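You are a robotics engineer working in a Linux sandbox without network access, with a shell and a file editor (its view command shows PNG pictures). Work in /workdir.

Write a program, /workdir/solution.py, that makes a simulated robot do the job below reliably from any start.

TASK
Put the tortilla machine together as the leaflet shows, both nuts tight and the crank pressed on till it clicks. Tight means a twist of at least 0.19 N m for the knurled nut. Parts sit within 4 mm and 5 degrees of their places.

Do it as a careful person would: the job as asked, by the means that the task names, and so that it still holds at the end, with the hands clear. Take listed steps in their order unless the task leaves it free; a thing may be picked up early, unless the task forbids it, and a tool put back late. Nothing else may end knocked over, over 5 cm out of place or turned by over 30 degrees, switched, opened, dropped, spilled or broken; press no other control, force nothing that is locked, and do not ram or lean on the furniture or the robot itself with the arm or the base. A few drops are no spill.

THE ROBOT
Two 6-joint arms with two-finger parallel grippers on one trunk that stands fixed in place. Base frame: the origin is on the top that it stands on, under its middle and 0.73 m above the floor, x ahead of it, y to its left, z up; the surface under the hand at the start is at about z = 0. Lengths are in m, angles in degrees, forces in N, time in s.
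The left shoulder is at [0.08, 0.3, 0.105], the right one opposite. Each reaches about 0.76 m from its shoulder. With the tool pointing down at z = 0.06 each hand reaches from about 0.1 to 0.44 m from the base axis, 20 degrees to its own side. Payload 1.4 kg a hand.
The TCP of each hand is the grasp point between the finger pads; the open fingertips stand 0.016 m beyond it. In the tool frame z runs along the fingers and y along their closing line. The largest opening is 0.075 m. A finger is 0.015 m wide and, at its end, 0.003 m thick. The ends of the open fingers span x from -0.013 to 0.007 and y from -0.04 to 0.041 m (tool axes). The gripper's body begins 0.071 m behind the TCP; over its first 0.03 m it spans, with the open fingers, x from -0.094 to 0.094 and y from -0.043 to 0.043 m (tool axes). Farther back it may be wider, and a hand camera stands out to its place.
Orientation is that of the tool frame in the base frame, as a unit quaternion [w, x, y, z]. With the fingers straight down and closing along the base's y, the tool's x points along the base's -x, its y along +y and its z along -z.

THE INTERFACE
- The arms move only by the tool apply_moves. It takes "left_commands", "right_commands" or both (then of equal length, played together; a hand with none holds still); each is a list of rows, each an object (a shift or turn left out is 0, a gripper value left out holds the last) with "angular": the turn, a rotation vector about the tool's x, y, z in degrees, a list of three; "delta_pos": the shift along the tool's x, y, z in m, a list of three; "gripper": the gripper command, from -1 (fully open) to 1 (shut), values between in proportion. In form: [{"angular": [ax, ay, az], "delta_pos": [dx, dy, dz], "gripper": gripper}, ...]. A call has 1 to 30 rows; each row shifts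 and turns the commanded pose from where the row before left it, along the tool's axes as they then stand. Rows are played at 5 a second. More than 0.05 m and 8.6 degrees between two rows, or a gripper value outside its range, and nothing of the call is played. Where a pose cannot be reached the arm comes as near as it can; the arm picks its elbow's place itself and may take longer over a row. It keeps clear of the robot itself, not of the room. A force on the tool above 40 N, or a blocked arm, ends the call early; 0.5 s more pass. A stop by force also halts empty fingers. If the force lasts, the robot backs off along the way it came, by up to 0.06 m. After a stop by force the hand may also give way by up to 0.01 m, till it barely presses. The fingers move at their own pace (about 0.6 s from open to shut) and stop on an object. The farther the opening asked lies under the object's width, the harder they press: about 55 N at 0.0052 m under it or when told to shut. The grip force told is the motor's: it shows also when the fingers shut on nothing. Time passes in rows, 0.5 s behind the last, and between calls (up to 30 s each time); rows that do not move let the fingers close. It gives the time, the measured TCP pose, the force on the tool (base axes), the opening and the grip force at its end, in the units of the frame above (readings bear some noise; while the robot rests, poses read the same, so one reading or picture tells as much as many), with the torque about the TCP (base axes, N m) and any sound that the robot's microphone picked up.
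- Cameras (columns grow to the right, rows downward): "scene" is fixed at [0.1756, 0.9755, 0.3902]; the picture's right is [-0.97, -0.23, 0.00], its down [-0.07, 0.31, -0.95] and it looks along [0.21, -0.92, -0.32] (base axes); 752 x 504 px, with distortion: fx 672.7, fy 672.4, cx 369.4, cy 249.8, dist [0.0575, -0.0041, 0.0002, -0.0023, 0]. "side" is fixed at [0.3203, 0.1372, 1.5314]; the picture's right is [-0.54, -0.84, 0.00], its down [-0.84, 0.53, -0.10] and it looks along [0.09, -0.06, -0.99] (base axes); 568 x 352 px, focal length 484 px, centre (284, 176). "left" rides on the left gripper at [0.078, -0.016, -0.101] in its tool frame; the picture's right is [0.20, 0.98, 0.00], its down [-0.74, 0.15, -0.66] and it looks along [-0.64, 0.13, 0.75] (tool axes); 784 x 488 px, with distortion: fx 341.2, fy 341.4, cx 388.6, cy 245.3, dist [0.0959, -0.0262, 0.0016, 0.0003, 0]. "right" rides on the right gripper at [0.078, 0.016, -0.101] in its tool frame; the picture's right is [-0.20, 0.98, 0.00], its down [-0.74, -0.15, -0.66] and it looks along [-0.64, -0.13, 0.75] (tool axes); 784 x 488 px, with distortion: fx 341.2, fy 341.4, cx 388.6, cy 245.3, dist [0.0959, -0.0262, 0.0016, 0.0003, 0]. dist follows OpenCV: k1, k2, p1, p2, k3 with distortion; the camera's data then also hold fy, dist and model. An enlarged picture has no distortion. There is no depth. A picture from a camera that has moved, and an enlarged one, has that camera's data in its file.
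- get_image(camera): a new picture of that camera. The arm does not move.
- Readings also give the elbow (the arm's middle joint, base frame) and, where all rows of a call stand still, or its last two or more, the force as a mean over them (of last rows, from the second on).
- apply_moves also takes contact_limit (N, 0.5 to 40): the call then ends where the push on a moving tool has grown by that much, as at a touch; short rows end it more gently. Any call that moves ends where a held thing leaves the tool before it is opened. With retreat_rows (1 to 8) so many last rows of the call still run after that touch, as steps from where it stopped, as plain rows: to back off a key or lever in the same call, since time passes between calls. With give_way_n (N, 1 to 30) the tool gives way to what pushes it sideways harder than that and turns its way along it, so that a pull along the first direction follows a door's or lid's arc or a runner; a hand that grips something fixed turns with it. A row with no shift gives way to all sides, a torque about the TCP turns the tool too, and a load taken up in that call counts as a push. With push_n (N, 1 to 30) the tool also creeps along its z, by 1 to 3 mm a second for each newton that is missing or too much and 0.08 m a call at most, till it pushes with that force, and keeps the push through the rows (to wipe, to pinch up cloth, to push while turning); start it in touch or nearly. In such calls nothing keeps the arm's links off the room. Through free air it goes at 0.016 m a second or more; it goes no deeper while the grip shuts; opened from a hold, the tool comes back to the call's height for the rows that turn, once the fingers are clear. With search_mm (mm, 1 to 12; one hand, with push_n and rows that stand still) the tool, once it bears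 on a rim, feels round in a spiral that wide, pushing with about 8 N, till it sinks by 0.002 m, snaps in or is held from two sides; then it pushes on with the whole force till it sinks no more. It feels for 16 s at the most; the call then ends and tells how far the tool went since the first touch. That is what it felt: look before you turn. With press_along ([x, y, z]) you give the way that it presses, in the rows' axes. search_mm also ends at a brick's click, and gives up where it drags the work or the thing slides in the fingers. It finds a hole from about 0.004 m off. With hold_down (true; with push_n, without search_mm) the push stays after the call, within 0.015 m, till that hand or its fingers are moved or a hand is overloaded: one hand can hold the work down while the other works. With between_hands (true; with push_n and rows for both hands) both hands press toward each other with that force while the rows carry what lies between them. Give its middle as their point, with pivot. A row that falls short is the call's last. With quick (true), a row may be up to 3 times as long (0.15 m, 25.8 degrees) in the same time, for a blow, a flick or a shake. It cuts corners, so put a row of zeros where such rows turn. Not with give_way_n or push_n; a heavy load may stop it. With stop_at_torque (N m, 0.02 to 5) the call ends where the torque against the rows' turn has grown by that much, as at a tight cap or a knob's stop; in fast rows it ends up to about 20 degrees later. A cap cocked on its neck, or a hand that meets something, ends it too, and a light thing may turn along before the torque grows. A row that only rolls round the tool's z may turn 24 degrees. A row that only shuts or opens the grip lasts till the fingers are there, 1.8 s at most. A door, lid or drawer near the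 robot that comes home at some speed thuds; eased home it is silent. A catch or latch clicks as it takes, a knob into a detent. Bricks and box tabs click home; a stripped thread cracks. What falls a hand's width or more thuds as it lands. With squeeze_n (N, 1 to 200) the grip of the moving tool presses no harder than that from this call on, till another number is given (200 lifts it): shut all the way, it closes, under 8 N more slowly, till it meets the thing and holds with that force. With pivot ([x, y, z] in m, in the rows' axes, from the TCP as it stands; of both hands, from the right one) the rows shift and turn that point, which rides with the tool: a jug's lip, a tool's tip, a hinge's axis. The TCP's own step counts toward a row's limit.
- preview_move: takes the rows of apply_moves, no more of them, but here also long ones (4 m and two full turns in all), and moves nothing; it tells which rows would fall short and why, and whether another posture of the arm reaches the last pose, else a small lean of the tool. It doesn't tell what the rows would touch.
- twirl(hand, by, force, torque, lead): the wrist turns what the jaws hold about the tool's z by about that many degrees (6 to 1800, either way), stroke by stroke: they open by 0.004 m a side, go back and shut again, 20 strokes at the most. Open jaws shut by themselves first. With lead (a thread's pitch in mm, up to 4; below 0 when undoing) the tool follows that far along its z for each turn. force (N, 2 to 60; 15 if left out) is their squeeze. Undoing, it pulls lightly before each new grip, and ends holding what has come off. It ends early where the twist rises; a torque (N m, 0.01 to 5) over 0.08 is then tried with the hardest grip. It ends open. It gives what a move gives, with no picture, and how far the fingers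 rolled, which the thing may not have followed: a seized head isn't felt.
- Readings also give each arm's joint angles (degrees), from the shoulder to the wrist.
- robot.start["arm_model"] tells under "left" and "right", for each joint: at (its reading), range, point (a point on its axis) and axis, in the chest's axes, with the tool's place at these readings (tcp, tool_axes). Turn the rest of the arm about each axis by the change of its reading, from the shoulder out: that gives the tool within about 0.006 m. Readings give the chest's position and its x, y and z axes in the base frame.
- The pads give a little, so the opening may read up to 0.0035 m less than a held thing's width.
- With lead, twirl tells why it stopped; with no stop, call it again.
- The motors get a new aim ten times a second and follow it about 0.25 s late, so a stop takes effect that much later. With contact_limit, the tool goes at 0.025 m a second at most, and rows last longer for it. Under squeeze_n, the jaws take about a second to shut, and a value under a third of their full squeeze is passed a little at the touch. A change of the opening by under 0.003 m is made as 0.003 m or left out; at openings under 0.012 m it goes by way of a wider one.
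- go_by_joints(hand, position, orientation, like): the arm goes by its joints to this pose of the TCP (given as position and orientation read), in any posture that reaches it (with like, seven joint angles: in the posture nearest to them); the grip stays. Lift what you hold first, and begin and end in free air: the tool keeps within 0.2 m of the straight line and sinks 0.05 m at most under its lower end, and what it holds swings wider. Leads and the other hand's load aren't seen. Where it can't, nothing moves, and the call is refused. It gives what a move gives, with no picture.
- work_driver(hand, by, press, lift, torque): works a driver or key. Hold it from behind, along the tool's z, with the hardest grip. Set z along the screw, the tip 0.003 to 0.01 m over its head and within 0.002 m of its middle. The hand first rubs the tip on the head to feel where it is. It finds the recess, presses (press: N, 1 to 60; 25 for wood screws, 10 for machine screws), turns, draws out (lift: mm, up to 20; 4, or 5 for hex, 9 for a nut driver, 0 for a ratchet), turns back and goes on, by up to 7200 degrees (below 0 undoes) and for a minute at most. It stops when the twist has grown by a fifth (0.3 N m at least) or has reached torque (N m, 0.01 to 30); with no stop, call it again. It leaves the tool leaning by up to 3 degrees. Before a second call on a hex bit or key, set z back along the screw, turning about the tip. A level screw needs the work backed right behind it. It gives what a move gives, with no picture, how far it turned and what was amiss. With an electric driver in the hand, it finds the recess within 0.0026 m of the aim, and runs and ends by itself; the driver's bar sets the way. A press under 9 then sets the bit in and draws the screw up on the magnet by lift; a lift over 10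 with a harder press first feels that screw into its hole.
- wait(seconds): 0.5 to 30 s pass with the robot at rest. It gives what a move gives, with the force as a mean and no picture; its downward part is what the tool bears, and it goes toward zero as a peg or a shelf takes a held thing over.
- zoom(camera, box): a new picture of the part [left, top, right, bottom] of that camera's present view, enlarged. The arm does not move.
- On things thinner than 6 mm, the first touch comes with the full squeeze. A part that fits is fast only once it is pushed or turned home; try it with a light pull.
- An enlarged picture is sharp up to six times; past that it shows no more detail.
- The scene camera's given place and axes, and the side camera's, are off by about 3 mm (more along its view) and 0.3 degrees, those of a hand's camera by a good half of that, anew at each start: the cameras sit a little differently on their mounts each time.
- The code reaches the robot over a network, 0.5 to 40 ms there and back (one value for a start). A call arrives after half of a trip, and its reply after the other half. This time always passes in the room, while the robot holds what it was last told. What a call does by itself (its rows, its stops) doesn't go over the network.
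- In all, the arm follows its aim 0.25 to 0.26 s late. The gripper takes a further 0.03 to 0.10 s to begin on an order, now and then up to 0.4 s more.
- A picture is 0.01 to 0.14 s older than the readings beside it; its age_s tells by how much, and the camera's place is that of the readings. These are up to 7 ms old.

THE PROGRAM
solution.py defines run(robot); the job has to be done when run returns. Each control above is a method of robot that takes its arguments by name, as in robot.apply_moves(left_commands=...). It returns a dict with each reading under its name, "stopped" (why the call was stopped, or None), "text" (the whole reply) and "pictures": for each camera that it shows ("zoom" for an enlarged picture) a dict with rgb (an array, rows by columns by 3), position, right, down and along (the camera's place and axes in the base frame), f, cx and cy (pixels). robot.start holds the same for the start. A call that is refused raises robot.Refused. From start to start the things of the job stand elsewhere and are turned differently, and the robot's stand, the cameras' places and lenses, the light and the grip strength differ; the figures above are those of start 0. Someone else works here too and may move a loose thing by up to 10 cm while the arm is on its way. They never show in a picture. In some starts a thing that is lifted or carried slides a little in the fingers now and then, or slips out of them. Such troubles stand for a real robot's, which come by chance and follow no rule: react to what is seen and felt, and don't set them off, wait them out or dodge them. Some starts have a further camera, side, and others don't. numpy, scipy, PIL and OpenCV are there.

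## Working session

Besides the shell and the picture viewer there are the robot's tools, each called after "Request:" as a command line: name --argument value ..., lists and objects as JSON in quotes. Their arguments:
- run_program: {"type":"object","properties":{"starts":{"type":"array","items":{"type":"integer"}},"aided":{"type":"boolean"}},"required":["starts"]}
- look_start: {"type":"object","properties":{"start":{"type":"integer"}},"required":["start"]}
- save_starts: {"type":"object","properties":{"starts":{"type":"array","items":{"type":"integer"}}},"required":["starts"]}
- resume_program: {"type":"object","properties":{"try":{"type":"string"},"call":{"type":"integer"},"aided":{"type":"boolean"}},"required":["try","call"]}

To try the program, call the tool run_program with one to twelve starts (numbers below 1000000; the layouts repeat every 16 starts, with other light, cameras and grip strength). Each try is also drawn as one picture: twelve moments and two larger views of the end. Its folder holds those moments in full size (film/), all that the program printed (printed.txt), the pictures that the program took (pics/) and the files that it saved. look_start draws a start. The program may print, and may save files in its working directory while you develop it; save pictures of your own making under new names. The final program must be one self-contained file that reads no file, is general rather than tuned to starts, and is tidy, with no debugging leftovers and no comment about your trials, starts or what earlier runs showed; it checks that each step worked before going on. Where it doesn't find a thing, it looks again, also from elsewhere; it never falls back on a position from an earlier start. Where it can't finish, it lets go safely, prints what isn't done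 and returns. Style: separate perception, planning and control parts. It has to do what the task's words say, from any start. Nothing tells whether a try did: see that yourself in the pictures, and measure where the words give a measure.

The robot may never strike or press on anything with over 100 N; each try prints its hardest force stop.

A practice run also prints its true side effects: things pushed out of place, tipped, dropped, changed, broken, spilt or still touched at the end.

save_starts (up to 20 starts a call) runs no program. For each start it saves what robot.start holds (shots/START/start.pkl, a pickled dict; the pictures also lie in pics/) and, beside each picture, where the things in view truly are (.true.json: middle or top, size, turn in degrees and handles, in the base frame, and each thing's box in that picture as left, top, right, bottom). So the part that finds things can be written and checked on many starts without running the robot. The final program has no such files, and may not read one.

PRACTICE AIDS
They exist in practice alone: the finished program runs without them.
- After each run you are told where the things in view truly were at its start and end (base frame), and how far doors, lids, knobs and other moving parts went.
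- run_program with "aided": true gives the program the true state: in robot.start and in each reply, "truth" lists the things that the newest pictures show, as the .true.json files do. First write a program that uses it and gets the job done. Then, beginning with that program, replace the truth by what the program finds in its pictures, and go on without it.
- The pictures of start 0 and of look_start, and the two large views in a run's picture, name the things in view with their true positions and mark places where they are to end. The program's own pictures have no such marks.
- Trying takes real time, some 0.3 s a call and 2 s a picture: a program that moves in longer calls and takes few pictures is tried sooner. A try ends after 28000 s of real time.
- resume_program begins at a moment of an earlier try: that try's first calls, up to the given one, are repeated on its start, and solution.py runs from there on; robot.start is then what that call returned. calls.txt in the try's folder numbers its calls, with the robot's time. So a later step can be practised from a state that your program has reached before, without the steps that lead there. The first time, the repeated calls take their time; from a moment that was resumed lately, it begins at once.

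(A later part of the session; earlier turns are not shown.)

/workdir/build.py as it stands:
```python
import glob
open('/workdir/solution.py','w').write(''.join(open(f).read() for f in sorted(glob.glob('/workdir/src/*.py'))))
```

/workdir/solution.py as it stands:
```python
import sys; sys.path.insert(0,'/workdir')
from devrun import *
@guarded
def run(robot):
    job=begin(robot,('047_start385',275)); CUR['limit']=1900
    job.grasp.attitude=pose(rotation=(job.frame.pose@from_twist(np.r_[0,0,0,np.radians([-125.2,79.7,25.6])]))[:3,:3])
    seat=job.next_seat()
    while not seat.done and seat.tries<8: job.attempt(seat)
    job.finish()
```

```bash
cd /workdir; grep -v "stroke\|KEY\|STOP\| pull" runs/048_start385/log.txt | cut -c1-200 | head -70
```

```text
[276 523s]  fingers l 0.0 -> 23.6 F 54.6
[278 529s]  look l nut merit 0.86  moved (0.6 0.4 2.1|-0.5 -0.8 -0.1) at (-148.1 19.9 46.2|83.3 131.1 -40.8) s(0.4 0.3 0.6|0.8 0.8 1.1) fram 0.73/1507
[283 536s]  look l nut merit 0.85  moved (0.3 -0.6 0.7|0.1 -0.1 0.6) at (-147.2 18.3 34.6|84.1 130.7 -40.8) s(0.4 0.3 0.6|0.7 0.8 1.0) fram 0.75/1572
[287 540s]  lower 16.0->-1.0: 0.4 [1. 0. 2.]
[289 541s]  look l nut merit 0.88  moved (0.2 0.3 -0.2|0.4 -0.0 0.0) at (-146.5 18.6 20.3|83.7 131.3 -41.1) s(0.4 0.4 0.6|0.7 0.7 1.0) fram 0.72/1391
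[292 544s]  look l nut merit 0.06 NOT TAKEN moved (-0.2 -0.2 -0.2|0.1 0.1 -0.1) at (-146.6 18.5 19.3|83.6 131.4 -41.2) s(1.1 1.1 1.2|1.7 1.7 1.8) fram 0.69/1561
[293 549s]  lookout True [  0. -19. 110.  85.  75. -60.]
[294 549s]  look r nut merit 0.21 NOT TAKEN moved (0.0 0.0 0.0|-0.0 0.0 0.0) at (-146.6 18.5 19.3|83.6 131.4 -41.2) s(1.1 1.1 1.2|1.7 1.7 1.8) fram 0.55/844
[295 554s] PRINT nut: the nut is not where it was
[295 554s] FAILED nut 
[295 554s] == checkpoint nut cpu 5 mem 130
[295 554s] look again nut
[296 559s]  lookout True [60. -2. 95. 68. 90. 60.]
[297 559s]  look l nut merit 0.40 NOT TAKEN moved (0.0 0.0 0.0|-0.0 -0.0 0.0) at (-146.6 18.5 19.3|83.6 131.4 -41.2) s(3.2 3.2 5.1|3.4 3.4 3.5) fram 0.71/1293
[299 569s]  lookout True [ 61.  -2.  95.  68.  75. -30.]
[300 569s]  look r nut merit 0.39 NOT TAKEN moved (0.0 0.0 0.0|-0.0 -0.0 0.0) at (-146.6 18.5 19.3|83.6 131.4 -41.2) s(3.2 3.2 5.1|3.4 3.4 3.5) bear 0.82/635
[300 569s] search [181.  54.  20.] ['nut']
[308 589s] searched; missing []
[308 589s] approach: no grasp
[308 589s] approach: no grasp
[308 589s] look again nut
[310 602s]  lookout True [60. -2. 95. 68. 90. 60.]
[311 602s]  look l nut merit 0.75  moved (-0.1 0.3 0.6|0.3 -0.5 0.4) at (-146.8 4.8 14.9|-179.9 -0.5 -0.1) s(0.7 0.4 2.0|1.7 1.6 5.1) fram 0.68/1317
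[313 611s]  lookout True [60. -2. 95. 68. 75.  0.]
[314 611s]  look r nut merit 0.77  moved (-0.2 -0.0 -1.0|-0.2 -0.1 -0.2) at (-146.9 4.8 15.8|179.9 0.8 0.0) s(0.3 0.4 0.9|1.3 1.3 4.8) bear 0.83/633
[314 611s] approach: no grasp
[318 630s]  look l nut merit 0.73  moved (0.2 -0.1 0.6|-0.1 0.0 -0.0) at (-146.7 4.9 15.3|179.8 0.8 0.1) s(0.2 0.3 0.5|1.0 1.0 3.9) fram 0.70/844
[320 632s]  look l nut merit 0.73  moved (0.3 2.6 -1.3|0.6 -0.8 0.6) at (-146.4 2.3 16.6|-179.6 0.1 1.2) s(0.4 0.8 1.2|1.1 1.0 4.8) fram 0.73/834
[320 632s] approach nut left c9.8 rel0.0 w24.8 (-0.2 0.1 -3.1|2.6 9.8 -29.9) MEETING (296.8 6.6 223.7|46.3 86.0 -73.9)
[324 639s]  fingers l 0.0 -> 23.7 F 54.0
[326 641s]  look l nut merit 0.75  moved (-1.3 1.8 -1.3|0.6 -0.4 -0.2) at (-146.7 2.4 43.8|-178.6 -0.5 1.9) s(0.4 0.7 1.3|1.0 1.0 1.2) fram 0.74/917
[329 649s]  look l nut merit 0.65  moved (-0.9 0.1 -0.3|0.5 0.8 0.2) at (-34.1 -29.4 224.8|46.9 88.0 -72.2) s(0.5 0.5 0.9|0.8 0.8 1.2) bear 0.83/659
[331 654s]  look r nut merit 0.77  moved (0.5 -0.4 -0.3|0.1 0.4 0.2) at (-34.7 -29.7 225.6|47.3 88.2 -72.0) s(0.4 0.4 0.5|0.8 0.7 1.2) bear 0.78/282
[333 656s]  look r nut merit 0.80  moved (-0.0 0.1 -0.2|-0.0 0.3 0.0) at (-34.7 -29.5 225.6|47.5 88.4 -71.9) s(0.4 0.4 0.4|0.7 0.7 1.2) fram 0.73/917
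[333 656s] approach nut right c3.6 rel0.0 w24.8 (-2.8 -6.4 18.1|-83.5 128.6 22.4) 
[337 663s]  fingers r 0.0 -> 22.9 F 53.8
[342 671s]  look r nut merit 0.67  moved (1.0 0.7 0.6|0.6 -0.5 -0.2) at (-34.9 -28.6 225.2|47.3 88.1 -72.3) s(0.6 0.8 0.6|0.9 0.9 1.2) fram 0.77/875
[344 677s]  look r nut merit 0.73  moved (1.4 -0.8 -0.2|0.3 -0.5 -0.2) at (-0.4 -70.2 131.6|-0.5 0.0 -45.4) s(0.4 0.6 0.4|0.8 0.8 1.2) bear 0.82/749
[348 682s]  look r nut merit 0.74  moved (-0.8 0.4 -0.0|0.2 -0.0 0.2) at (-0.4 -67.7 125.6|0.1 0.1 -44.8) s(0.4 0.6 0.3|0.7 0.7 1.2) bear 0.83/751
[350 684s]  lower 7.0->-1.0: 0.6 [1. 2. 3.]
[352 685s]  look r nut merit 0.72  moved (-0.3 0.0 -0.2|-0.1 -0.0 0.1) at (0.4 -67.7 119.2|0.0 0.2 -44.7) s(0.4 0.5 0.3|0.7 0.7 1.2) blue 0.82/796
[355 688s]  look r nut merit 0.83  moved (0.3 0.3 -0.3|-0.0 -0.2 0.2) at (0.8 -67.7 118.9|-0.1 0.1 -44.5) s(0.5 0.7 0.5|1.1 1.1 1.9) bear 0.84/714
[357 694s]  look r nut merit 0.89  moved (-0.6 -0.7 0.7|-0.0 0.1 -0.0) at (-0.2 -67.8 119.6|-0.0 0.2 -44.5) s(0.2 0.3 0.2|0.9 0.9 1.8) bear 0.87/852
[365 718s]  look r nut merit 0.87  moved (-0.0 0.1 0.3|0.1 -0.0 -0.1) at (-0.1 -67.7 118.6|0.1 0.1 -44.6) s(0.2 0.2 0.3|0.8 0.7 1.8) bear 0.89/922
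[372 741s]  look r nut merit 0.85  moved (-0.0 0.0 0.1|0.1 0.0 -0.3) at (-0.1 -67.7 117.5|0.2 0.1 -44.9) s(0.2 0.2 0.3|0.7 0.7 1.7) bear 0.87/936
[379 764s]  look r nut merit 0.88  moved (-0.0 0.1 0.1|0.1 -0.0 -0.2) at (-0.1 -67.6 116.4|0.3 0.1 -45.2) s(0.2 0.2 0.3|0.6 0.6 1.7) bear 0.86/926
[386 786s]  look r nut merit 0.90  moved (-0.1 0.0 0.0|0.1 0.0 0.0) at (-0.1 -67.5 115.3|0.4 0.1 -45.1) s(0.2 0.2 0.3|0.6 0.5 1.7) bear 0.87/931
[389 794s]  look r nut merit 0.89  moved (-0.0 0.0 0.0|0.0 -0.0 -0.3) at (-0.1 -67.5 114.9|0.4 0.0 -45.4) s(0.2 0.2 0.3|0.5 0.5 1.6) bear 0.87/900
[392 802s]  look r nut merit 0.89  moved (-0.1 0.0 0.1|0.0 0.0 -0.1) at (-0.2 -67.4 114.6|0.4 0.1 -45.5) s(0.2 0.2 0.3|0.5 0.5 1.6) bear 0.87/925
[395 810s]  look r nut merit 0.91  moved (-0.1 0.0 0.0|-0.0 0.0 -0.2) at (-0.2 -67.3 114.2|0.4 0.1 -45.7) s(0.2 0.2 0.3|0.5 0.5 1.6) bear 0.87/923
[398 819s]  look r nut merit 0.89  moved (-0.1 0.0 0.1|0.0 0.0 -0.0) at (-0.2 -67.3 113.8|0.4 0.1 -45.8) s(0.2 0.2 0.3|0.5 0.5 1.5) bear 0.86/923
[401 824s]  fingers r 0.0 -> 23.8 F 53.6
[408 837s]  look r bearing bar merit 0.86  moved (-0.1 -0.1 -0.0|-0.0 0.0 -0.1) at (-0.1 -68.9 87.2|-0.3 0.1 0.5) s(0.2 0.3 0.1|0.3 0.1 0.5) nut 0.90/267
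[410 840s]  look r bearing bar merit 0.82  moved (-0.0 0.1 0.0|-0.0 -0.0 -0.2) at (-0.1 -68.8 87.2|-0.3 0.1 0.3) s(0.2 0.2 0.1|0.3 0.1 0.3) fram 0.64/1407
[412 845s]  look r bearing bar merit 0.81  moved (-0.0 -0.0 -0.0|0.0 0.0 -0.0) at (-0.1 -68.8 87.2|-0.3 0.1 0.3) s(0.1 0.2 0.1|0.3 0.1 0.2) blue 0.87/456
[412 845s] screwed ['(-0.1 -68.8 87.2|-0.3 0.1 0.3)', '(-0.5 67.0 87.0|-0.4 -0.0 -0.1)']
[412 845s]  misfit 0.33
[412 845s] DONE nut (-0.2 -67.6 114.0|0.3 0.2 -45.7)
[412 845s] == checkpoint nut cpu 32 mem 184
```

```bash
cd /workdir && python build.py && python tidy.py; cp solution.py sol_built_049.py; rm -rf src_049; cp -r src src_049; wc -l solution.py; head -30 solution.py; python -c "import ast;ast.parse(open('solution.py').read())"; grep -n "open(\|pickle\|/workdir" solution.py; cat ev.sh endviews.py
```

```text
once only: []
attrs never read set()
lines >120: 0 >130: 0 max 120
[]
2747 solution.py
"""Assembles the tortilla machine.

The arms' readings are some millimetres and degrees off, so every grasp and every
fit is steered by the hand cameras: solid models of the parts and of the frame are
matched to the edges in the pictures, and the hand is moved by what is left over.
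"""
import contextlib
import functools
import itertools

import cv2
import numpy as np
from scipy.spatial import ConvexHull
from scipy.spatial.transform import Rotation

cv2.setNumThreads(1)

MM = 0.001
HANDS = ("left", "right")
EX, EY, EZ = np.eye(3)


# =============================================================================
# Geometry: poses and solids
# =============================================================================

def unit(v):
    v = np.asarray(v, float)
    return v / (np.linalg.norm(v, axis=-1, keepdims=True) + 1e-12)

#!/bin/bash
# ev.sh runprefix : notable events per start
for d in runs/$1*; do [ -f $d/log.txt ] || continue; echo "== $d"; grep -E "PRINT|NOT TAKEN|wiggle F|straightened|look again|search |STOP.*(force|left the|blocked)|UNDONE|Traceback|Error|free spot" $d/log.txt | sed 's/ merit / m/; s/ moved.*//; s/ [0-9]*s\]/]/; s/; the commanded.*//' | cut -c1-90 | uniq | tr '\n' ';'; echo; done
import sys,glob,cv2,numpy as np
runs=sorted(glob.glob('runs/%s*'%sys.argv[1])); cam=sys.argv[2]
tiles=[]
for r in runs:
    f=sorted(glob.glob(r+'/pics/*_%s.png'%cam))
    if not f: continue
    im=cv2.imread(f[-1]); im=cv2.resize(im,(588,366),interpolation=cv2.INTER_AREA)
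    cv2.putText(im,r.split('start')[-1]+' '+f[-1].split('/')[-1],(5,20),0,0.6,(0,0,255),2); tiles.append(im)
while len(tiles)%3: tiles.append(np.zeros_like(tiles[0]))
cv2.imwrite('v/end_%s.jpg'%cam,np.vstack([np.hstack(tiles[i:i+3]) for i in range(0,len(tiles),3)]),[1,90])
```

Request:
run_program --starts '[136,137,138,139,140,141,142,143,144]'

```text
start 136: the program ran to its end; ended at 861 s after 481 calls; force stops 0; side effects: none; picture: runs/049_start136/film.png
truly, at the start (base frame, m): tortilla machine frame middle [0.325, 0.045, 0.062], turned -90.0 degrees; white roller middle [0.375, 0.353, 0.035], turned -180.0 degrees; blue roller middle [0.295, 0.364, 0.035], turned -180.0 degrees; bearing bar middle [0.44, 0.24, 0.022], turned -90.0 degrees; bearing bar middle [0.44, 0.188, 0.022], turned -90.0 degrees; gear guard middle [0.469, 0.385, 0.058], turned 0.0 degrees; dough hopper middle [0.475, -0.177, 0.034], turned -95.0 degrees; hopper lid middle [0.506, -0.371, 0.025], turned -35.0 degrees; tortilla slide middle [0.349, -0.159, 0.023], turned -95.0 degrees; knurled nut middle [0.345, 0.2, 0.016], turned -90.0 degrees; knurled nut middle [0.289, 0.2, 0.016], turned -90.0 degrees; machine crank middle [0.338, -0.316, 0.018], turned -5.0 degrees; parts board middle [0.38, 0.315, 0.02], turned -90.0 degrees; parts board middle [0.399, -0.239, 0.004], turned -95.0 degrees; tortilla machine leaflet middle [0.625, 0.3, 0.133], turned -90.0 degrees; glass cloth middle [0.665, -0.192, 0.151], its own corners [[0.763, -0.255, 0.049], [0.587, -0.117, 0.047], [0.576, -0.129, 0.05], [0.745, -0.27, 0.05]], 13% lying open
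truly, at the end (base frame, m): tortilla machine frame middle [0.325, 0.045, 0.062], turned -90.0 degrees; white roller middle [0.349, 0.027, 0.08], turned 180.0 degrees; blue roller middle [0.302, 0.036, 0.08], turned 180.0 degrees; bearing bar middle [0.325, -0.036, 0.1], turned -90.0 degrees; bearing bar middle [0.326, 0.1, 0.099], turned -90.0 degrees; gear guard middle [0.325, 0.122, 0.061], turned -90.0 degrees; dough hopper middle [0.325, 0.031, 0.131], turned -90.0 degrees; hopper lid middle [0.325, 0.031, 0.168], turned -90.0 degrees; tortilla slide middle [0.321, 0.032, 0.027], turned -90.0 degrees; knurled nut middle [0.325, -0.035, 0.12], turned -54.0 degrees; knurled nut middle [0.325, 0.101, 0.12], turned -26.0 degrees; machine crank middle [0.349, -0.086, 0.054], turned 7.0 degrees; parts board middle [0.381, 0.316, 0.02], turned -90.0 degrees; parts board middle [0.399, -0.239, 0.004], turned -95.0 degrees; tortilla machine leaflet middle [0.625, 0.3, 0.133], turned -90.0 degrees; pot cloth middle [0.656, -0.434, 0.222], its own corners [[0.739, -0.352, 0.134], [0.563, -0.482, 0.12], [0.57, -0.512, 0.143], [0.751, -0.377, 0.127]], 14% lying open
truly, parts that move: second towel arm turns from 0 (shut) to 122 (open) degrees: 77 at the start, 77 to 77 on the way, 77 at the end; third towel arm turns from 0 (shut) to 122 (open) degrees: 117 at the start, 117 to 117 on the way, 117 at the end; lowest towel arm turns from 0 (shut) to 122 (open) degrees: 42 at the start, 42 to 42 on the way, 42 at the end
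The tortilla machine is put together.

start 137: the program ran to its end; ended at 898 s after 488 calls; force stops 0; side effects: none; picture: runs/049_start137/film.png
truly, at the start (base frame, m): tortilla machine frame middle [0.325, 0.045, 0.062], turned -90.0 degrees; white roller middle [0.375, 0.353, 0.035], turned -180.0 degrees; blue roller middle [0.295, 0.364, 0.035], turned -180.0 degrees; bearing bar middle [0.427, 0.308, 0.022], turned -1.0 degrees; bearing bar middle [0.44, 0.188, 0.022], turned -90.0 degrees; gear guard middle [0.469, 0.385, 0.058], turned 0.0 degrees; dough hopper middle [0.471, -0.13, 0.033], turned 92.0 degrees; hopper lid middle [0.497, -0.362, 0.025], turned 48.0 degrees; tortilla slide middle [0.332, -0.172, 0.023], turned -92.0 degrees; knurled nut middle [0.469, 0.279, 0.016], turned 105.0 degrees; knurled nut middle [0.289, 0.2, 0.016], turned -90.0 degrees; machine crank middle [0.329, -0.33, 0.018], turned -2.0 degrees; parts board middle [0.38, 0.315, 0.02], turned -90.0 degrees; parts board middle [0.386, -0.249, 0.004], turned -92.0 degrees; tortilla machine leaflet middle [0.621, 0.279, 0.133], turned -91.0 degrees; glass cloth middle [0.665, -0.192, 0.151], its own corners [[0.763, -0.255, 0.049], [0.587, -0.117, 0.047], [0.576, -0.129, 0.05], [0.745, -0.27, 0.05]], 13% lying open
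truly, at the end (base frame, m): tortilla machine frame middle [0.325, 0.045, 0.062], turned -90.0 degrees; white roller middle [0.349, 0.027, 0.08], turned 180.0 degrees; blue roller middle [0.302, 0.037, 0.08], turned 180.0 degrees; bearing bar middle [0.326, 0.1, 0.099], turned 90.0 degrees; bearing bar middle [0.325, -0.036, 0.099], turned -90.0 degrees; gear guard middle [0.325, 0.123, 0.062], turned -90.0 degrees; dough hopper middle [0.326, 0.031, 0.131], turned 90.0 degrees; hopper lid middle [0.327, 0.031, 0.168], turned 90.0 degrees; tortilla slide middle [0.321, 0.032, 0.027], turned -90.0 degrees; knurled nut middle [0.325, 0.101, 0.12], turned -92.0 degrees; knurled nut middle [0.325, -0.035, 0.12], turned -105.0 degrees; machine crank middle [0.348, -0.085, 0.054], turned 179.0 degrees; parts board middle [0.38, 0.315, 0.02], turned -90.0 degrees; parts board middle [0.386, -0.249, 0.004], turned -92.0 degrees; tortilla machine leaflet middle [0.621, 0.279, 0.133], turned -91.0 degrees; pot cloth middle [0.656, -0.434, 0.222], its own corners [[0.739, -0.352, 0.134], [0.563, -0.482, 0.12], [0.57, -0.512, 0.143], [0.751, -0.377, 0.127]], 14% lying open
truly, parts that move: second towel arm turns from 0 (shut) to 122 (open) degrees: 77 at the start, 77 to 77 on the way, 77 at the end; lowest towel arm turns from 0 (shut) to 122 (open) degrees: 42 at the start, 42 to 42 on the way, 42 at the end; third towel arm turns from 0 (shut) to 122 (open) degrees: 117 at the start, 117 to 117 on the way, 117 at the end
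The tortilla machine is put together.

start 138: the program ran to its end; ended at 888 s after 497 calls; force stops 0; side effects: none; picture: runs/049_start138/film.png
truly, at the start (base frame, m): tortilla machine frame middle [0.325, 0.045, 0.062], turned -90.0 degrees; white roller middle [0.375, 0.353, 0.035], turned -180.0 degrees; blue roller middle [0.295, 0.364, 0.035], turned -180.0 degrees; bearing bar middle [0.44, 0.24, 0.022], turned -90.0 degrees; bearing bar middle [0.44, 0.188, 0.022], turned -90.0 degrees; gear guard middle [0.469, 0.385, 0.058], turned 0.0 degrees; dough hopper middle [0.475, -0.2, 0.034], turned -101.0 degrees; hopper lid middle [0.488, -0.421, 0.025], turned 137.0 degrees; tortilla slide middle [0.351, -0.17, 0.023], turned -101.0 degrees; knurled nut middle [0.456, 0.287, 0.016], turned 112.0 degrees; knurled nut middle [0.157, 0.163, 0.008], turned -97.0 degrees; machine crank middle [0.325, -0.325, 0.018], turned -11.0 degrees; parts board middle [0.38, 0.315, 0.02], turned -90.0 degrees; parts board middle [0.393, -0.254, 0.004], turned -101.0 degrees; tortilla machine leaflet middle [0.618, 0.294, 0.133], turned -90.0 degrees; glass cloth middle [0.665, -0.192, 0.151], its own corners [[0.763, -0.255, 0.049], [0.587, -0.117, 0.047], [0.576, -0.129, 0.05], [0.745, -0.27, 0.05]], 13% lying open
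truly, at the end (base frame, m): tortilla machine frame middle [0.325, 0.045, 0.062], turned -90.0 degrees; white roller middle [0.349, 0.027, 0.08], turned 180.0 degrees; blue roller middle [0.301, 0.037, 0.08], turned -180.0 degrees; bearing bar middle [0.324, -0.036, 0.099], turned -90.0 degrees; bearing bar middle [0.325, 0.1, 0.099], turned -90.0 degrees; gear guard middle [0.325, 0.122, 0.061], turned -90.0 degrees; dough hopper middle [0.326, 0.032, 0.131], turned -90.0 degrees; hopper lid middle [0.326, 0.033, 0.168], turned -90.0 degrees; tortilla slide middle [0.321, 0.032, 0.027], turned -90.0 degrees; knurled nut middle [0.325, 0.101, 0.12], turned -82.0 degrees; machine crank middle [0.348, -0.085, 0.054], turned 179.0 degrees; parts board middle [0.38, 0.315, 0.02], turned -90.0 degrees; parts board middle [0.393, -0.254, 0.004], turned -101.0 degrees; tortilla machine leaflet middle [0.618, 0.294, 0.133], turned -90.0 degrees; pot cloth middle [0.656, -0.434, 0.222], its own corners [[0.739, -0.352, 0.134], [0.563, -0.482, 0.12], [0.57, -0.512, 0.143], [0.751, -0.377, 0.127]], 14% lying open; ironing basket middle [0.295, -0.31, -0.167], turned -90.0 degrees
truly, parts that move: second towel arm turns from 0 (shut) to 122 (open) degrees: 77 at the start, 77 to 77 on the way, 77 at the end; lowest towel arm turns from 0 (shut) to 122 (open) degrees: 42 at the start, 42 to 42 on the way, 42 at the end
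The tortilla machine is put together.

start 139: the program ran to its end; ended at 1031 s after 587 calls; force stops 0; side effects: none; picture: runs/049_start139/film.png
truly, at the start (base frame, m): tortilla machine frame middle [0.325, 0.145, 0.062], turned -90.0 degrees; white roller middle [0.375, 0.453, 0.035], turned -180.0 degrees; blue roller middle [0.295, 0.464, 0.035], turned -180.0 degrees; bearing bar middle [0.44, 0.34, 0.022], turned -90.0 degrees; bearing bar middle [0.418, 0.282, 0.022], turned 60.0 degrees; gear guard middle [0.469, 0.485, 0.058], turned 0.0 degrees; dough hopper middle [0.483, -0.015, 0.031], turned -114.0 degrees; hopper lid middle [0.458, -0.304, 0.025], turned 176.0 degrees; tortilla slide middle [0.323, -0.1, 0.023], turned -90.0 degrees; knurled nut middle [0.345, 0.3, 0.016], turned -90.0 degrees; knurled nut middle [0.289, 0.3, 0.016], turned -90.0 degrees; machine crank middle [0.326, -0.258, 0.018], turned 0.0 degrees; parts board middle [0.38, 0.415, 0.02], turned -90.0 degrees; parts board middle [0.38, -0.175, 0.004], turned -90.0 degrees; tortilla machine leaflet middle [0.619, 0.388, 0.133], turned -90.0 degrees; pot cloth middle [0.656, -0.334, 0.222], its own corners [[0.739, -0.252, 0.134], [0.563, -0.382, 0.12], [0.57, -0.412, 0.143], [0.751, -0.277, 0.127]], 14% lying open
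truly, at the end (base frame, m): tortilla machine frame middle [0.325, 0.145, 0.062], turned -90.0 degrees; white roller middle [0.349, 0.127, 0.08], turned 180.0 degrees; blue roller middle [0.302, 0.135, 0.08], turned 180.0 degrees; bearing bar middle [0.325, 0.064, 0.099], turned -90.0 degrees; bearing bar middle [0.325, 0.2, 0.099], turned 90.0 degrees; gear guard middle [0.325, 0.223, 0.062], turned -90.0 degrees; dough hopper middle [0.324, 0.132, 0.131], turned -90.0 degrees; hopper lid middle [0.325, 0.132, 0.168], turned -90.0 degrees; tortilla slide middle [0.321, 0.132, 0.027], turned -90.0 degrees; knurled nut middle [0.325, 0.201, 0.12], turned 62.0 degrees; knurled nut middle [0.325, 0.065, 0.12], turned -21.0 degrees; machine crank middle [0.347, 0.015, 0.054], turned 180.0 degrees; parts board middle [0.38, 0.415, 0.02], turned -90.0 degrees; parts board middle [0.38, -0.175, 0.004], turned -90.0 degrees; tortilla machine leaflet middle [0.619, 0.388, 0.133], turned -90.0 degrees; pot cloth middle [0.656, -0.334, 0.222], its own corners [[0.739, -0.252, 0.134], [0.563, -0.382, 0.12], [0.57, -0.412, 0.143], [0.751, -0.277, 0.127]], 14% lying open
truly, parts that move: second towel arm turns from 0 (shut) to 122 (open) degrees: 77 at the start, 77 to 77 on the way, 77 at the end; lowest towel arm turns from 0 (shut) to 122 (open) degrees: 42 at the start, 42 to 42 on the way, 42 at the end
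The tortilla machine is put together.

start 140: the program ran to its end; ended at 1001 s after 598 calls; force stops 0; side effects: none; picture: runs/049_start140/film.png
truly, at the start (base frame, m): tortilla machine frame middle [0.325, 0.145, 0.062], turned -90.0 degrees; white roller middle [0.375, 0.453, 0.035], turned -180.0 degrees; blue roller middle [0.295, 0.464, 0.035], turned -180.0 degrees; bearing bar middle [0.44, 0.34, 0.022], turned -90.0 degrees; bearing bar middle [0.44, 0.288, 0.022], turned -90.0 degrees; gear guard middle [0.469, 0.485, 0.058], turned 0.0 degrees; dough hopper middle [0.476, -0.136, 0.034], turned -92.0 degrees; hopper lid middle [0.438, -0.308, 0.025], turned -96.0 degrees; tortilla slide middle [0.349, -0.125, 0.023], turned -92.0 degrees; knurled nut middle [0.427, 0.387, 0.016], turned 108.0 degrees; knurled nut middle [0.289, 0.3, 0.016], turned -90.0 degrees; machine crank middle [0.348, -0.284, 0.018], turned -2.0 degrees; parts board middle [0.404, -0.202, 0.004], turned -92.0 degrees; parts board middle [0.38, 0.415, 0.02], turned -90.0 degrees; tortilla machine leaflet middle [0.623, 0.414, 0.133], turned -89.0 degrees; pot cloth middle [0.656, -0.334, 0.222], its own corners [[0.739, -0.252, 0.134], [0.563, -0.382, 0.12], [0.57, -0.412, 0.143], [0.751, -0.277, 0.127]], 14% lying open
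truly, at the end (base frame, m): tortilla machine frame middle [0.325, 0.145, 0.062], turned -90.0 degrees; white roller middle [0.349, 0.126, 0.08], turned 180.0 degrees; blue roller middle [0.302, 0.138, 0.08], turned -180.0 degrees; bearing bar middle [0.326, 0.201, 0.1], turned -90.0 degrees; bearing bar middle [0.325, 0.064, 0.099], turned -90.0 degrees; gear guard middle [0.325, 0.222, 0.061], turned -90.0 degrees; dough hopper middle [0.326, 0.133, 0.131], turned -90.0 degrees; hopper lid middle [0.326, 0.133, 0.168], turned -91.0 degrees; tortilla slide middle [0.321, 0.132, 0.027], turned -90.0 degrees; knurled nut middle [0.325, 0.201, 0.12], turned -97.0 degrees; knurled nut middle [0.325, 0.065, 0.12], turned -64.0 degrees; machine crank middle [0.348, 0.013, 0.054], turned 179.0 degrees; parts board middle [0.38, 0.415, 0.02], turned -90.0 degrees; parts board middle [0.404, -0.202, 0.004], turned -92.0 degrees; tortilla machine leaflet middle [0.623, 0.414, 0.133], turned -89.0 degrees; pot cloth middle [0.656, -0.334, 0.222], its own corners [[0.739, -0.252, 0.134], [0.563, -0.382, 0.12], [0.57, -0.412, 0.143], [0.751, -0.277, 0.127]], 14% lying open
truly, parts that move: second towel arm turns from 0 (shut) to 122 (open) degrees: 77 at the start, 77 to 77 on the way, 77 at the end; third towel arm turns from 0 (shut) to 122 (open) degrees: 117 at the start, 117 to 117 on the way, 117 at the end; lowest towel arm turns from 0 (shut) to 122 (open) degrees: 42 at the start, 42 to 42 on the way, 42 at the end
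crank: the crank does not click
crank: the crank does not click
The tortilla machine is put together.

start 141: the program ran to its end; ended at 938 s after 514 calls; force stops 0; side effects: none; picture: runs/049_start141/film.png
truly, at the start (base frame, m): tortilla machine frame middle [0.325, 0.045, 0.062], turned -90.0 degrees; white roller middle [0.375, 0.353, 0.035], turned -180.0 degrees; blue roller middle [0.295, 0.364, 0.035], turned -180.0 degrees; bearing bar middle [0.44, 0.24, 0.022], turned -90.0 degrees; bearing bar middle [0.434, 0.314, 0.022], turned 1.0 degrees; gear guard middle [0.469, 0.385, 0.058], turned 0.0 degrees; dough hopper middle [0.483, -0.208, 0.034], turned -93.0 degrees; hopper lid middle [0.509, -0.354, 0.025], turned -99.0 degrees; tortilla slide middle [0.356, -0.193, 0.023], turned -93.0 degrees; knurled nut middle [0.488, 0.306, 0.016], turned 176.0 degrees; knurled nut middle [0.221, 0.301, 0.008], turned -158.0 degrees; machine crank middle [0.35, -0.351, 0.018], turned -3.0 degrees; parts board middle [0.38, 0.315, 0.02], turned -90.0 degrees; parts board middle [0.409, -0.272, 0.004], turned -93.0 degrees; tortilla machine leaflet middle [0.625, 0.3, 0.133], turned -90.0 degrees; glass cloth middle [0.665, -0.192, 0.151], its own corners [[0.763, -0.255, 0.049], [0.587, -0.117, 0.047], [0.576, -0.129, 0.05], [0.745, -0.27, 0.05]], 13% lying open
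truly, at the end (base frame, m): tortilla machine frame middle [0.325, 0.045, 0.062], turned -90.0 degrees; white roller middle [0.349, 0.027, 0.08], turned 180.0 degrees; blue roller middle [0.302, 0.036, 0.08], turned -180.0 degrees; bearing bar middle [0.325, 0.1, 0.099], turned -90.0 degrees; bearing bar middle [0.325, -0.036, 0.099], turned -90.0 degrees; gear guard middle [0.325, 0.123, 0.062], turned -90.0 degrees; dough hopper middle [0.325, 0.032, 0.131], turned -90.0 degrees; hopper lid middle [0.325, 0.032, 0.167], turned -90.0 degrees; tortilla slide middle [0.321, 0.032, 0.027], turned -90.0 degrees; knurled nut middle [0.325, 0.101, 0.12], turned 39.0 degrees; machine crank middle [0.348, -0.085, 0.054], turned 180.0 degrees; parts board middle [0.38, 0.315, 0.02], turned -90.0 degrees; parts board middle [0.409, -0.272, 0.004], turned -93.0 degrees; tortilla machine leaflet middle [0.625, 0.3, 0.133], turned -90.0 degrees; pot cloth middle [0.656, -0.434, 0.222], its own corners [[0.739, -0.352, 0.134], [0.563, -0.482, 0.12], [0.57, -0.512, 0.143], [0.751, -0.377, 0.127]], 14% lying open; second towel arm middle [0.657, -0.306, 0.28], turned to 77.0 degrees (shut 0.0, open 122.0)
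truly, parts that move: second towel arm turns from 0 (shut) to 122 (open) degrees: 77 at the start, 77 to 77 on the way, 77 at the end; lowest towel arm turns from 0 (shut) to 122 (open) degrees: 42 at the start, 42 to 42 on the way, 42 at the end
The tortilla machine is put together.

start 142: the program ran to its end; ended at 1036 s after 549 calls; force stops 0; side effects: none; picture: runs/049_start142/film.png
truly, at the start (base frame, m): tortilla machine frame middle [0.325, -0.055, 0.062], turned -90.0 degrees; white roller middle [0.375, 0.253, 0.035], turned -180.0 degrees; blue roller middle [0.295, 0.264, 0.035], turned -180.0 degrees; bearing bar middle [0.44, 0.14, 0.022], turned -90.0 degrees; bearing bar middle [0.44, 0.088, 0.022], turned -90.0 degrees; gear guard middle [0.469, 0.285, 0.058], turned 0.0 degrees; dough hopper middle [0.467, -0.298, 0.033], turned -120.0 degrees; hopper lid middle [0.472, -0.505, 0.025], turned -83.0 degrees; tortilla slide middle [0.317, -0.356, 0.023], turned -83.0 degrees; knurled nut middle [0.446, 0.198, 0.016], turned -121.0 degrees; knurled nut middle [0.289, 0.1, 0.016], turned -90.0 degrees; machine crank middle [0.34, -0.513, 0.018], turned 7.0 degrees; parts board middle [0.38, 0.215, 0.02], turned -90.0 degrees; parts board middle [0.383, -0.424, 0.004], turned -83.0 degrees; tortilla machine leaflet middle [0.62, 0.156, 0.133], turned -91.0 degrees; glass cloth middle [0.665, -0.292, 0.151], its own corners [[0.763, -0.355, 0.049], [0.587, -0.217, 0.047], [0.576, -0.229, 0.05], [0.745, -0.37, 0.05]], 13% lying open
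truly, at the end (base frame, m): tortilla machine frame middle [0.325, -0.055, 0.062], turned -90.0 degrees; white roller middle [0.349, -0.073, 0.08], turned 180.0 degrees; blue roller middle [0.301, -0.062, 0.08], turned 180.0 degrees; bearing bar middle [0.325, -0.136, 0.099], turned -90.0 degrees; bearing bar middle [0.325, 0.0, 0.099], turned -90.0 degrees; gear guard middle [0.325, 0.024, 0.062], turned -90.0 degrees; dough hopper middle [0.326, -0.067, 0.131], turned -90.0 degrees; hopper lid middle [0.326, -0.068, 0.168], turned -90.0 degrees; tortilla slide middle [0.321, -0.068, 0.027], turned -90.0 degrees; knurled nut middle [0.325, -0.135, 0.12], turned 136.0 degrees; knurled nut middle [0.325, 0.001, 0.12], turned -56.0 degrees; machine crank middle [0.347, -0.185, 0.054], turned 180.0 degrees; parts board middle [0.383, -0.424, 0.004], turned -83.0 degrees; parts board middle [0.381, 0.215, 0.02], turned -90.0 degrees; second towel arm middle [0.657, -0.406, 0.28], turned to 77.0 degrees (shut 0.0, open 122.0); pot cloth middle [0.656, -0.534, 0.222], its own corners [[0.739, -0.452, 0.134], [0.563, -0.582, 0.12], [0.57, -0.612, 0.143], [0.751, -0.477, 0.127]], 14% lying open
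truly, parts that move: second towel arm turns from 0 (shut) to 122 (open) degrees: 77 at the start, 77 to 77 on the way, 77 at the end; lowest towel arm turns from 0 (shut) to 122 (open) degrees: 42 at the start, 42 to 42 on the way, 42 at the end
bearing bar: the bearing bar is not where it was
The tortilla machine is put together.

start 143: the program ran to its end; ended at 942 s after 511 calls; force stops 0; side effects: none; picture: runs/049_start143/film.png
truly, at the start (base frame, m): tortilla machine frame middle [0.325, -0.005, 0.062], turned -90.0 degrees; white roller middle [0.379, 0.322, 0.035], turned -179.0 degrees; blue roller middle [0.299, 0.332, 0.035], turned -179.0 degrees; bearing bar middle [0.445, 0.209, 0.022], turned -90.0 degrees; bearing bar middle [0.451, 0.128, 0.018], turned -28.0 degrees; gear guard middle [0.473, 0.354, 0.058], turned 0.0 degrees; dough hopper middle [0.476, -0.215, 0.034], turned -84.0 degrees; hopper lid middle [0.503, -0.422, 0.025], turned -77.0 degrees; tortilla slide middle [0.349, -0.221, 0.023], turned -84.0 degrees; knurled nut middle [0.386, 0.126, 0.011], turned -175.0 degrees; knurled nut middle [0.294, 0.168, 0.016], turned -90.0 degrees; machine crank middle [0.369, -0.378, 0.018], turned 6.0 degrees; parts board middle [0.384, 0.284, 0.02], turned -90.0 degrees; parts board middle [0.414, -0.29, 0.004], turned -84.0 degrees; tortilla machine leaflet middle [0.625, 0.25, 0.133], turned -90.0 degrees; glass cloth middle [0.665, -0.242, 0.151], its own corners [[0.763, -0.305, 0.049], [0.587, -0.167, 0.047], [0.576, -0.179, 0.05], [0.745, -0.32, 0.05]], 13% lying open
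truly, at the end (base frame, m): tortilla machine frame middle [0.325, -0.005, 0.062], turned -90.0 degrees; white roller middle [0.348, -0.023, 0.08], turned 180.0 degrees; blue roller middle [0.301, -0.013, 0.08], turned 180.0 degrees; bearing bar middle [0.325, -0.086, 0.099], turned -90.0 degrees; bearing bar middle [0.324, 0.05, 0.099], turned 90.0 degrees; gear guard middle [0.325, 0.073, 0.062], turned -90.0 degrees; dough hopper middle [0.325, -0.019, 0.131], turned -90.0 degrees; hopper lid middle [0.325, -0.018, 0.168], turned -90.0 degrees; tortilla slide middle [0.321, -0.018, 0.027], turned -90.0 degrees; knurled nut middle [0.325, -0.085, 0.12], turned -77.0 degrees; knurled nut middle [0.325, 0.051, 0.12], turned 57.0 degrees; machine crank middle [0.35, -0.135, 0.054], turned 0.0 degrees; parts board middle [0.384, 0.283, 0.02], turned -89.0 degrees; parts board middle [0.414, -0.29, 0.004], turned -84.0 degrees; pot cloth middle [0.656, -0.484, 0.222], its own corners [[0.739, -0.402, 0.134], [0.563, -0.532, 0.12], [0.57, -0.562, 0.143], [0.751, -0.427, 0.127]], 14% lying open; second towel arm middle [0.657, -0.356, 0.28], turned to 77.0 degrees (shut 0.0, open 122.0)
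truly, parts that move: second towel arm turns from 0 (shut) to 122 (open) degrees: 77 at the start, 77 to 77 on the way, 77 at the end; lowest towel arm turns from 0 (shut) to 122 (open) degrees: 42 at the start, 42 to 42 on the way, 42 at the end
The tortilla machine is put together.

start 144: the program ran to its end; ended at 914 s after 515 calls; force stops 0; side effects: none; picture: runs/049_start144/film.png
truly, at the start (base frame, m): tortilla machine frame middle [0.325, 0.045, 0.062], turned -90.0 degrees; white roller middle [0.375, 0.353, 0.035], turned -180.0 degrees; blue roller middle [0.295, 0.364, 0.035], turned -180.0 degrees; bearing bar middle [0.446, 0.171, 0.018], turned 153.0 degrees; bearing bar middle [0.432, 0.434, 0.022], turned -174.0 degrees; gear guard middle [0.469, 0.385, 0.058], turned 0.0 degrees; dough hopper middle [0.494, -0.234, 0.032], turned -93.0 degrees; hopper lid middle [0.462, -0.392, 0.025], turned -128.0 degrees; tortilla slide middle [0.323, -0.198, 0.023], turned -94.0 degrees; knurled nut middle [0.436, 0.292, 0.016], turned 30.0 degrees; knurled nut middle [0.289, 0.2, 0.016], turned -90.0 degrees; machine crank middle [0.315, -0.356, 0.018], turned -4.0 degrees; parts board middle [0.38, 0.315, 0.02], turned -90.0 degrees; parts board middle [0.375, -0.277, 0.004], turned -94.0 degrees; tortilla machine leaflet middle [0.625, 0.3, 0.133], turned -90.0 degrees; glass cloth middle [0.665, -0.192, 0.151], its own corners [[0.763, -0.255, 0.049], [0.587, -0.117, 0.047], [0.576, -0.129, 0.05], [0.745, -0.27, 0.05]], 13% lying open
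truly, at the end (base frame, m): tortilla machine frame middle [0.325, 0.045, 0.062], turned -90.0 degrees; white roller middle [0.349, 0.028, 0.08], turned -180.0 degrees; blue roller middle [0.302, 0.037, 0.08], turned -180.0 degrees; bearing bar middle [0.325, -0.036, 0.099], turned -90.0 degrees; bearing bar middle [0.325, 0.101, 0.099], turned 90.0 degrees; gear guard middle [0.325, 0.125, 0.062], turned -90.0 degrees; dough hopper middle [0.326, 0.032, 0.131], turned -90.0 degrees; hopper lid middle [0.327, 0.033, 0.168], turned -90.0 degrees; tortilla slide middle [0.321, 0.032, 0.027], turned -90.0 degrees; knurled nut middle [0.325, 0.101, 0.12], turned -155.0 degrees; knurled nut middle [0.325, -0.035, 0.12], turned -38.0 degrees; machine crank middle [0.349, -0.085, 0.054], turned 179.0 degrees; parts board middle [0.38, 0.315, 0.02], turned -90.0 degrees; parts board middle [0.375, -0.277, 0.004], turned -94.0 degrees; tortilla machine leaflet middle [0.625, 0.3, 0.133], turned -90.0 degrees; pot cloth middle [0.656, -0.434, 0.222], its own corners [[0.739, -0.352, 0.134], [0.563, -0.482, 0.12], [0.57, -0.512, 0.143], [0.751, -0.377, 0.127]], 14% lying open
truly, parts that move: second towel arm turns from 0 (shut) to 122 (open) degrees: 77 at the start, 77 to 77 on the way, 77 at the end; third towel arm turns from 0 (shut) to 122 (open) degrees: 117 at the start, 117 to 117 on the way, 117 at the end; lowest towel arm turns from 0 (shut) to 122 (open) degrees: 42 at the start, 42 to 42 on the way, 42 at the end
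The tortilla machine is put together.
```

```bash
cd /workdir; cmp solution.py sol_built_049.py && echo same; ls runs/049_start140 runs/049_start140/film; tail -125 runs/049_start140/calls.txt | grep -n get_image | tr '\n' ';' | cut -c1-1500; python endviews.py 049 right; cat src/h_control.py
```

```text
same
runs/049_start140:
calls.txt
film
film.png
pics
printed.txt
solution.py

runs/049_start140/film:
00_0s.png
01_26s.png
02_96s.png
03_125s.png
04_182s.png
05_230s.png
06_329s.png
07_413s.png
08_575s.png
09_708s.png
10_919s.png
11_1001s.png
6:479 833.2 s get_image;10:483 844.5 s get_image;12:485 846.0 s get_image;18:491 854.3 s get_image;20:493 859.2 s get_image;24:497 864.5 s get_image;30:503 869.6 s get_image;42:515 882.2 s get_image;45:518 885.5 s get_image;47:520 887.9 s get_image;53:526 893.0 s get_image;66:539 910.0 s get_image;71:544 921.2 s get_image;72:545 921.3 s get_image;77:550 925.5 s get_image;80:553 928.5 s get_image;84:557 938.0 s get_image;86:559 939.6 s get_image;91:564 946.2 s get_image;93:566 950.6 s get_image;98:571 958.0 s get_image;104:577 963.0 s get_image;117:590 976.2 s get_image;120:593 986.9 s get_image;123:596 995.8 s get_image;


# =============================================================================
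# Control: moving the hands and taking pictures
# =============================================================================

class Trouble(Exception):
    """A step went wrong; it may be tried again."""


class Hands:
    """Sends rows to the robot and keeps the world up to date with its readings."""

    FRICTION = np.array([0.25, 0.28, 0.18, 0.22, 0.28, 0.28])
    DITHER, FULL_OPENING = 0.5, 0.075

    def __init__(self, robot, world):
        self.robot, self.world, self.reply, self.clicks = robot, world, robot.start, 0
        self.aim = {hand: read_pose(robot.start, hand) for hand in HANDS}
        self.wish = {hand: world.tools[hand].q for hand in HANDS}
        self.lead = {hand: np.zeros(6) for hand in HANDS}
        self.burden = {hand: (np.zeros(3), np.zeros(3)) for hand in HANDS}

    def call(self, control, **arguments):
        try:
            self.reply = getattr(self.robot, control)(**arguments)
        except self.robot.Refused as refusal:
            raise Trouble(f"the robot refused a move ({refusal})") from refusal
        self.world.follow_reply(self.reply)
        self.clicks += any(sound in str(self.reply.get("heard")) for sound in ("snap", "click"))
        return self.reply

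    def bear(self, hand, point=np.zeros(3), force=np.zeros(3)):
        """From the next rows on, the soft joints brace themselves against a force on a point of the tool."""
        self.burden[hand] = point, force

    def command(self, hand):
        """The pose to be commanded so that the arm comes to the joint angles wished."""
        q = self.wish[hand]
        return forward(hand, q + self.lead[hand] - yielding(hand, q, *self.burden[hand]))

    def resume_from_reading(self, hand, share):
        """Shifts the belief about the commanded pose toward where the arm has come to rest."""
        self.wish[hand] = self.world.tools[hand].q
        self.aim[hand] = blend(self.aim[hand], self.command(hand), share)

    def rows(self, hand, joints, lead=True, quick=False):
        """Rows through those joint angles, each joint led by as much as its friction holds it back."""
        if slack(np.array(joints)).min() < -2:
            raise Trouble("a pose is out of reach")
        rows = []
        for q in joints:
            self.lead[hand] = lead * np.clip(self.lead[hand] + 2 * (q - self.wish[hand]), -self.FRICTION, self.FRICTION)
            self.wish[hand] = q
            start, goal = self.aim[hand], self.command(hand)
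            length, angle = gap(start, goal)
            for share in np.linspace(0, 1, 2 + int(max(length / 0.045, angle / (24 if quick else 8))))[1:]:
                step = to_twist(inverse(self.aim[hand]) @ blend(start, goal, share))
                self.aim[hand] = self.aim[hand] @ from_twist(step)
                rows.append({"delta_pos": step[:3].tolist(), "angular": np.degrees(step[3:]).tolist()})
        return rows

    def finger_row(self, opening):
        return {"gripper": float(np.clip(1 - 2 * opening / self.FULL_OPENING, -1, 1))}

    def send(self, hand, rows, **options):
        """Plays rows; tells whether the torque stop that was asked for ended them."""
        for first in range(0, len(rows), 30):
            stopped = self.call("apply_moves", **{hand + "_commands": rows[first:first + 30]}, **options)["stopped"]
            if stopped:
                self.lead[hand], self.wish[hand] = np.zeros(6), self.world.tools[hand].q
                self.aim[hand] = forward(hand, self.wish[hand])
                if "stop_at_torque" in options and "torque" in str(stopped):
                    return True
                raise Trouble(f"the {hand} hand was stopped ({stopped})")
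        return False

    def play(self, hand, joints, opening=None, pressing=False, lead=True):
        """Moves through joint angles; unless it presses on something, an error that is left is made up for later."""
        rows = self.rows(hand, joints, lead)
        if opening is not None:
            rows[0].update(self.finger_row(opening))
        self.send(hand, rows)
        if not pressing:
            astray = gap(forward(hand, self.wish[hand]), forward(hand, self.world.tools[hand].q))[0]
            self.resume_from_reading(hand, 0.4 if astray < 2 * MM else 0.9)

    def travel(self, hand, path, opening=None, pace=34 * MM):
        """Follows a path of joint angles, starting and ending gently."""
        joints = []
        for a, b in zip([self.wish[hand], *path], path):
            count = int(stride(a, b) / pace) + 3
            shares = np.cumsum(np.minimum(np.minimum(np.arange(count) + 1, count - np.arange(count)), 3))
            joints += [a + share / shares[-1] * (b - a) for share in shares]
        self.play(hand, joints, opening)

    def glide(self, hand, goal, pace=8 * MM, **options):
        """Moves the tool along a straight line to a true pose."""
        tool = self.world.tools[hand]
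        start = tool.pose_at(self.wish[hand])
        length, angle = gap(start, goal)
        shares = np.linspace(0, 1, 2 + int(max(length, angle * 2 * MM) / pace))[1:]
        self.play(hand, tool.joints_at(np.array([blend(start, goal, share) for share in shares])), **options)

    def settle(self, hand, goal, within=0.5 * MM, tries=3):
        """Brings the tool to a true pose exactly; a fading dither frees the joints of their friction."""
        tool = self.world.tools[hand]
        if gap(tool.pose, goal)[0] > 5 * MM:
            self.glide(hand, goal)
        for _ in range(tries):
            length, angle = gap(tool.pose, goal)
            if length < within and angle < 0.4:
                break
            dither = self.DITHER * np.linspace(1, 0, 7) * (-1) ** np.arange(7)
            self.play(hand, tool.joints_at(goal) + dither[:, None] * [1, 1, -1, 1, 1, 1], lead=False)

    def relax(self, hand):
        """Takes back the part of the command that only presses."""
        self.play(hand, [self.world.tools[hand].q] * 2, lead=False)

    def set_fingers(self, hand, opening):
        """Opens or shuts the fingers and returns the opening that they come to."""
        with contextlib.suppress(Trouble):
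            self.send(hand, [self.finger_row(opening), {}])
        return self.reply[hand + "_opening"]

    def picture(self, hand):
        picture = self.robot.get_image(camera=hand)["pictures"][hand]
        self.world.follow_picture(hand, picture)
        return picture
```

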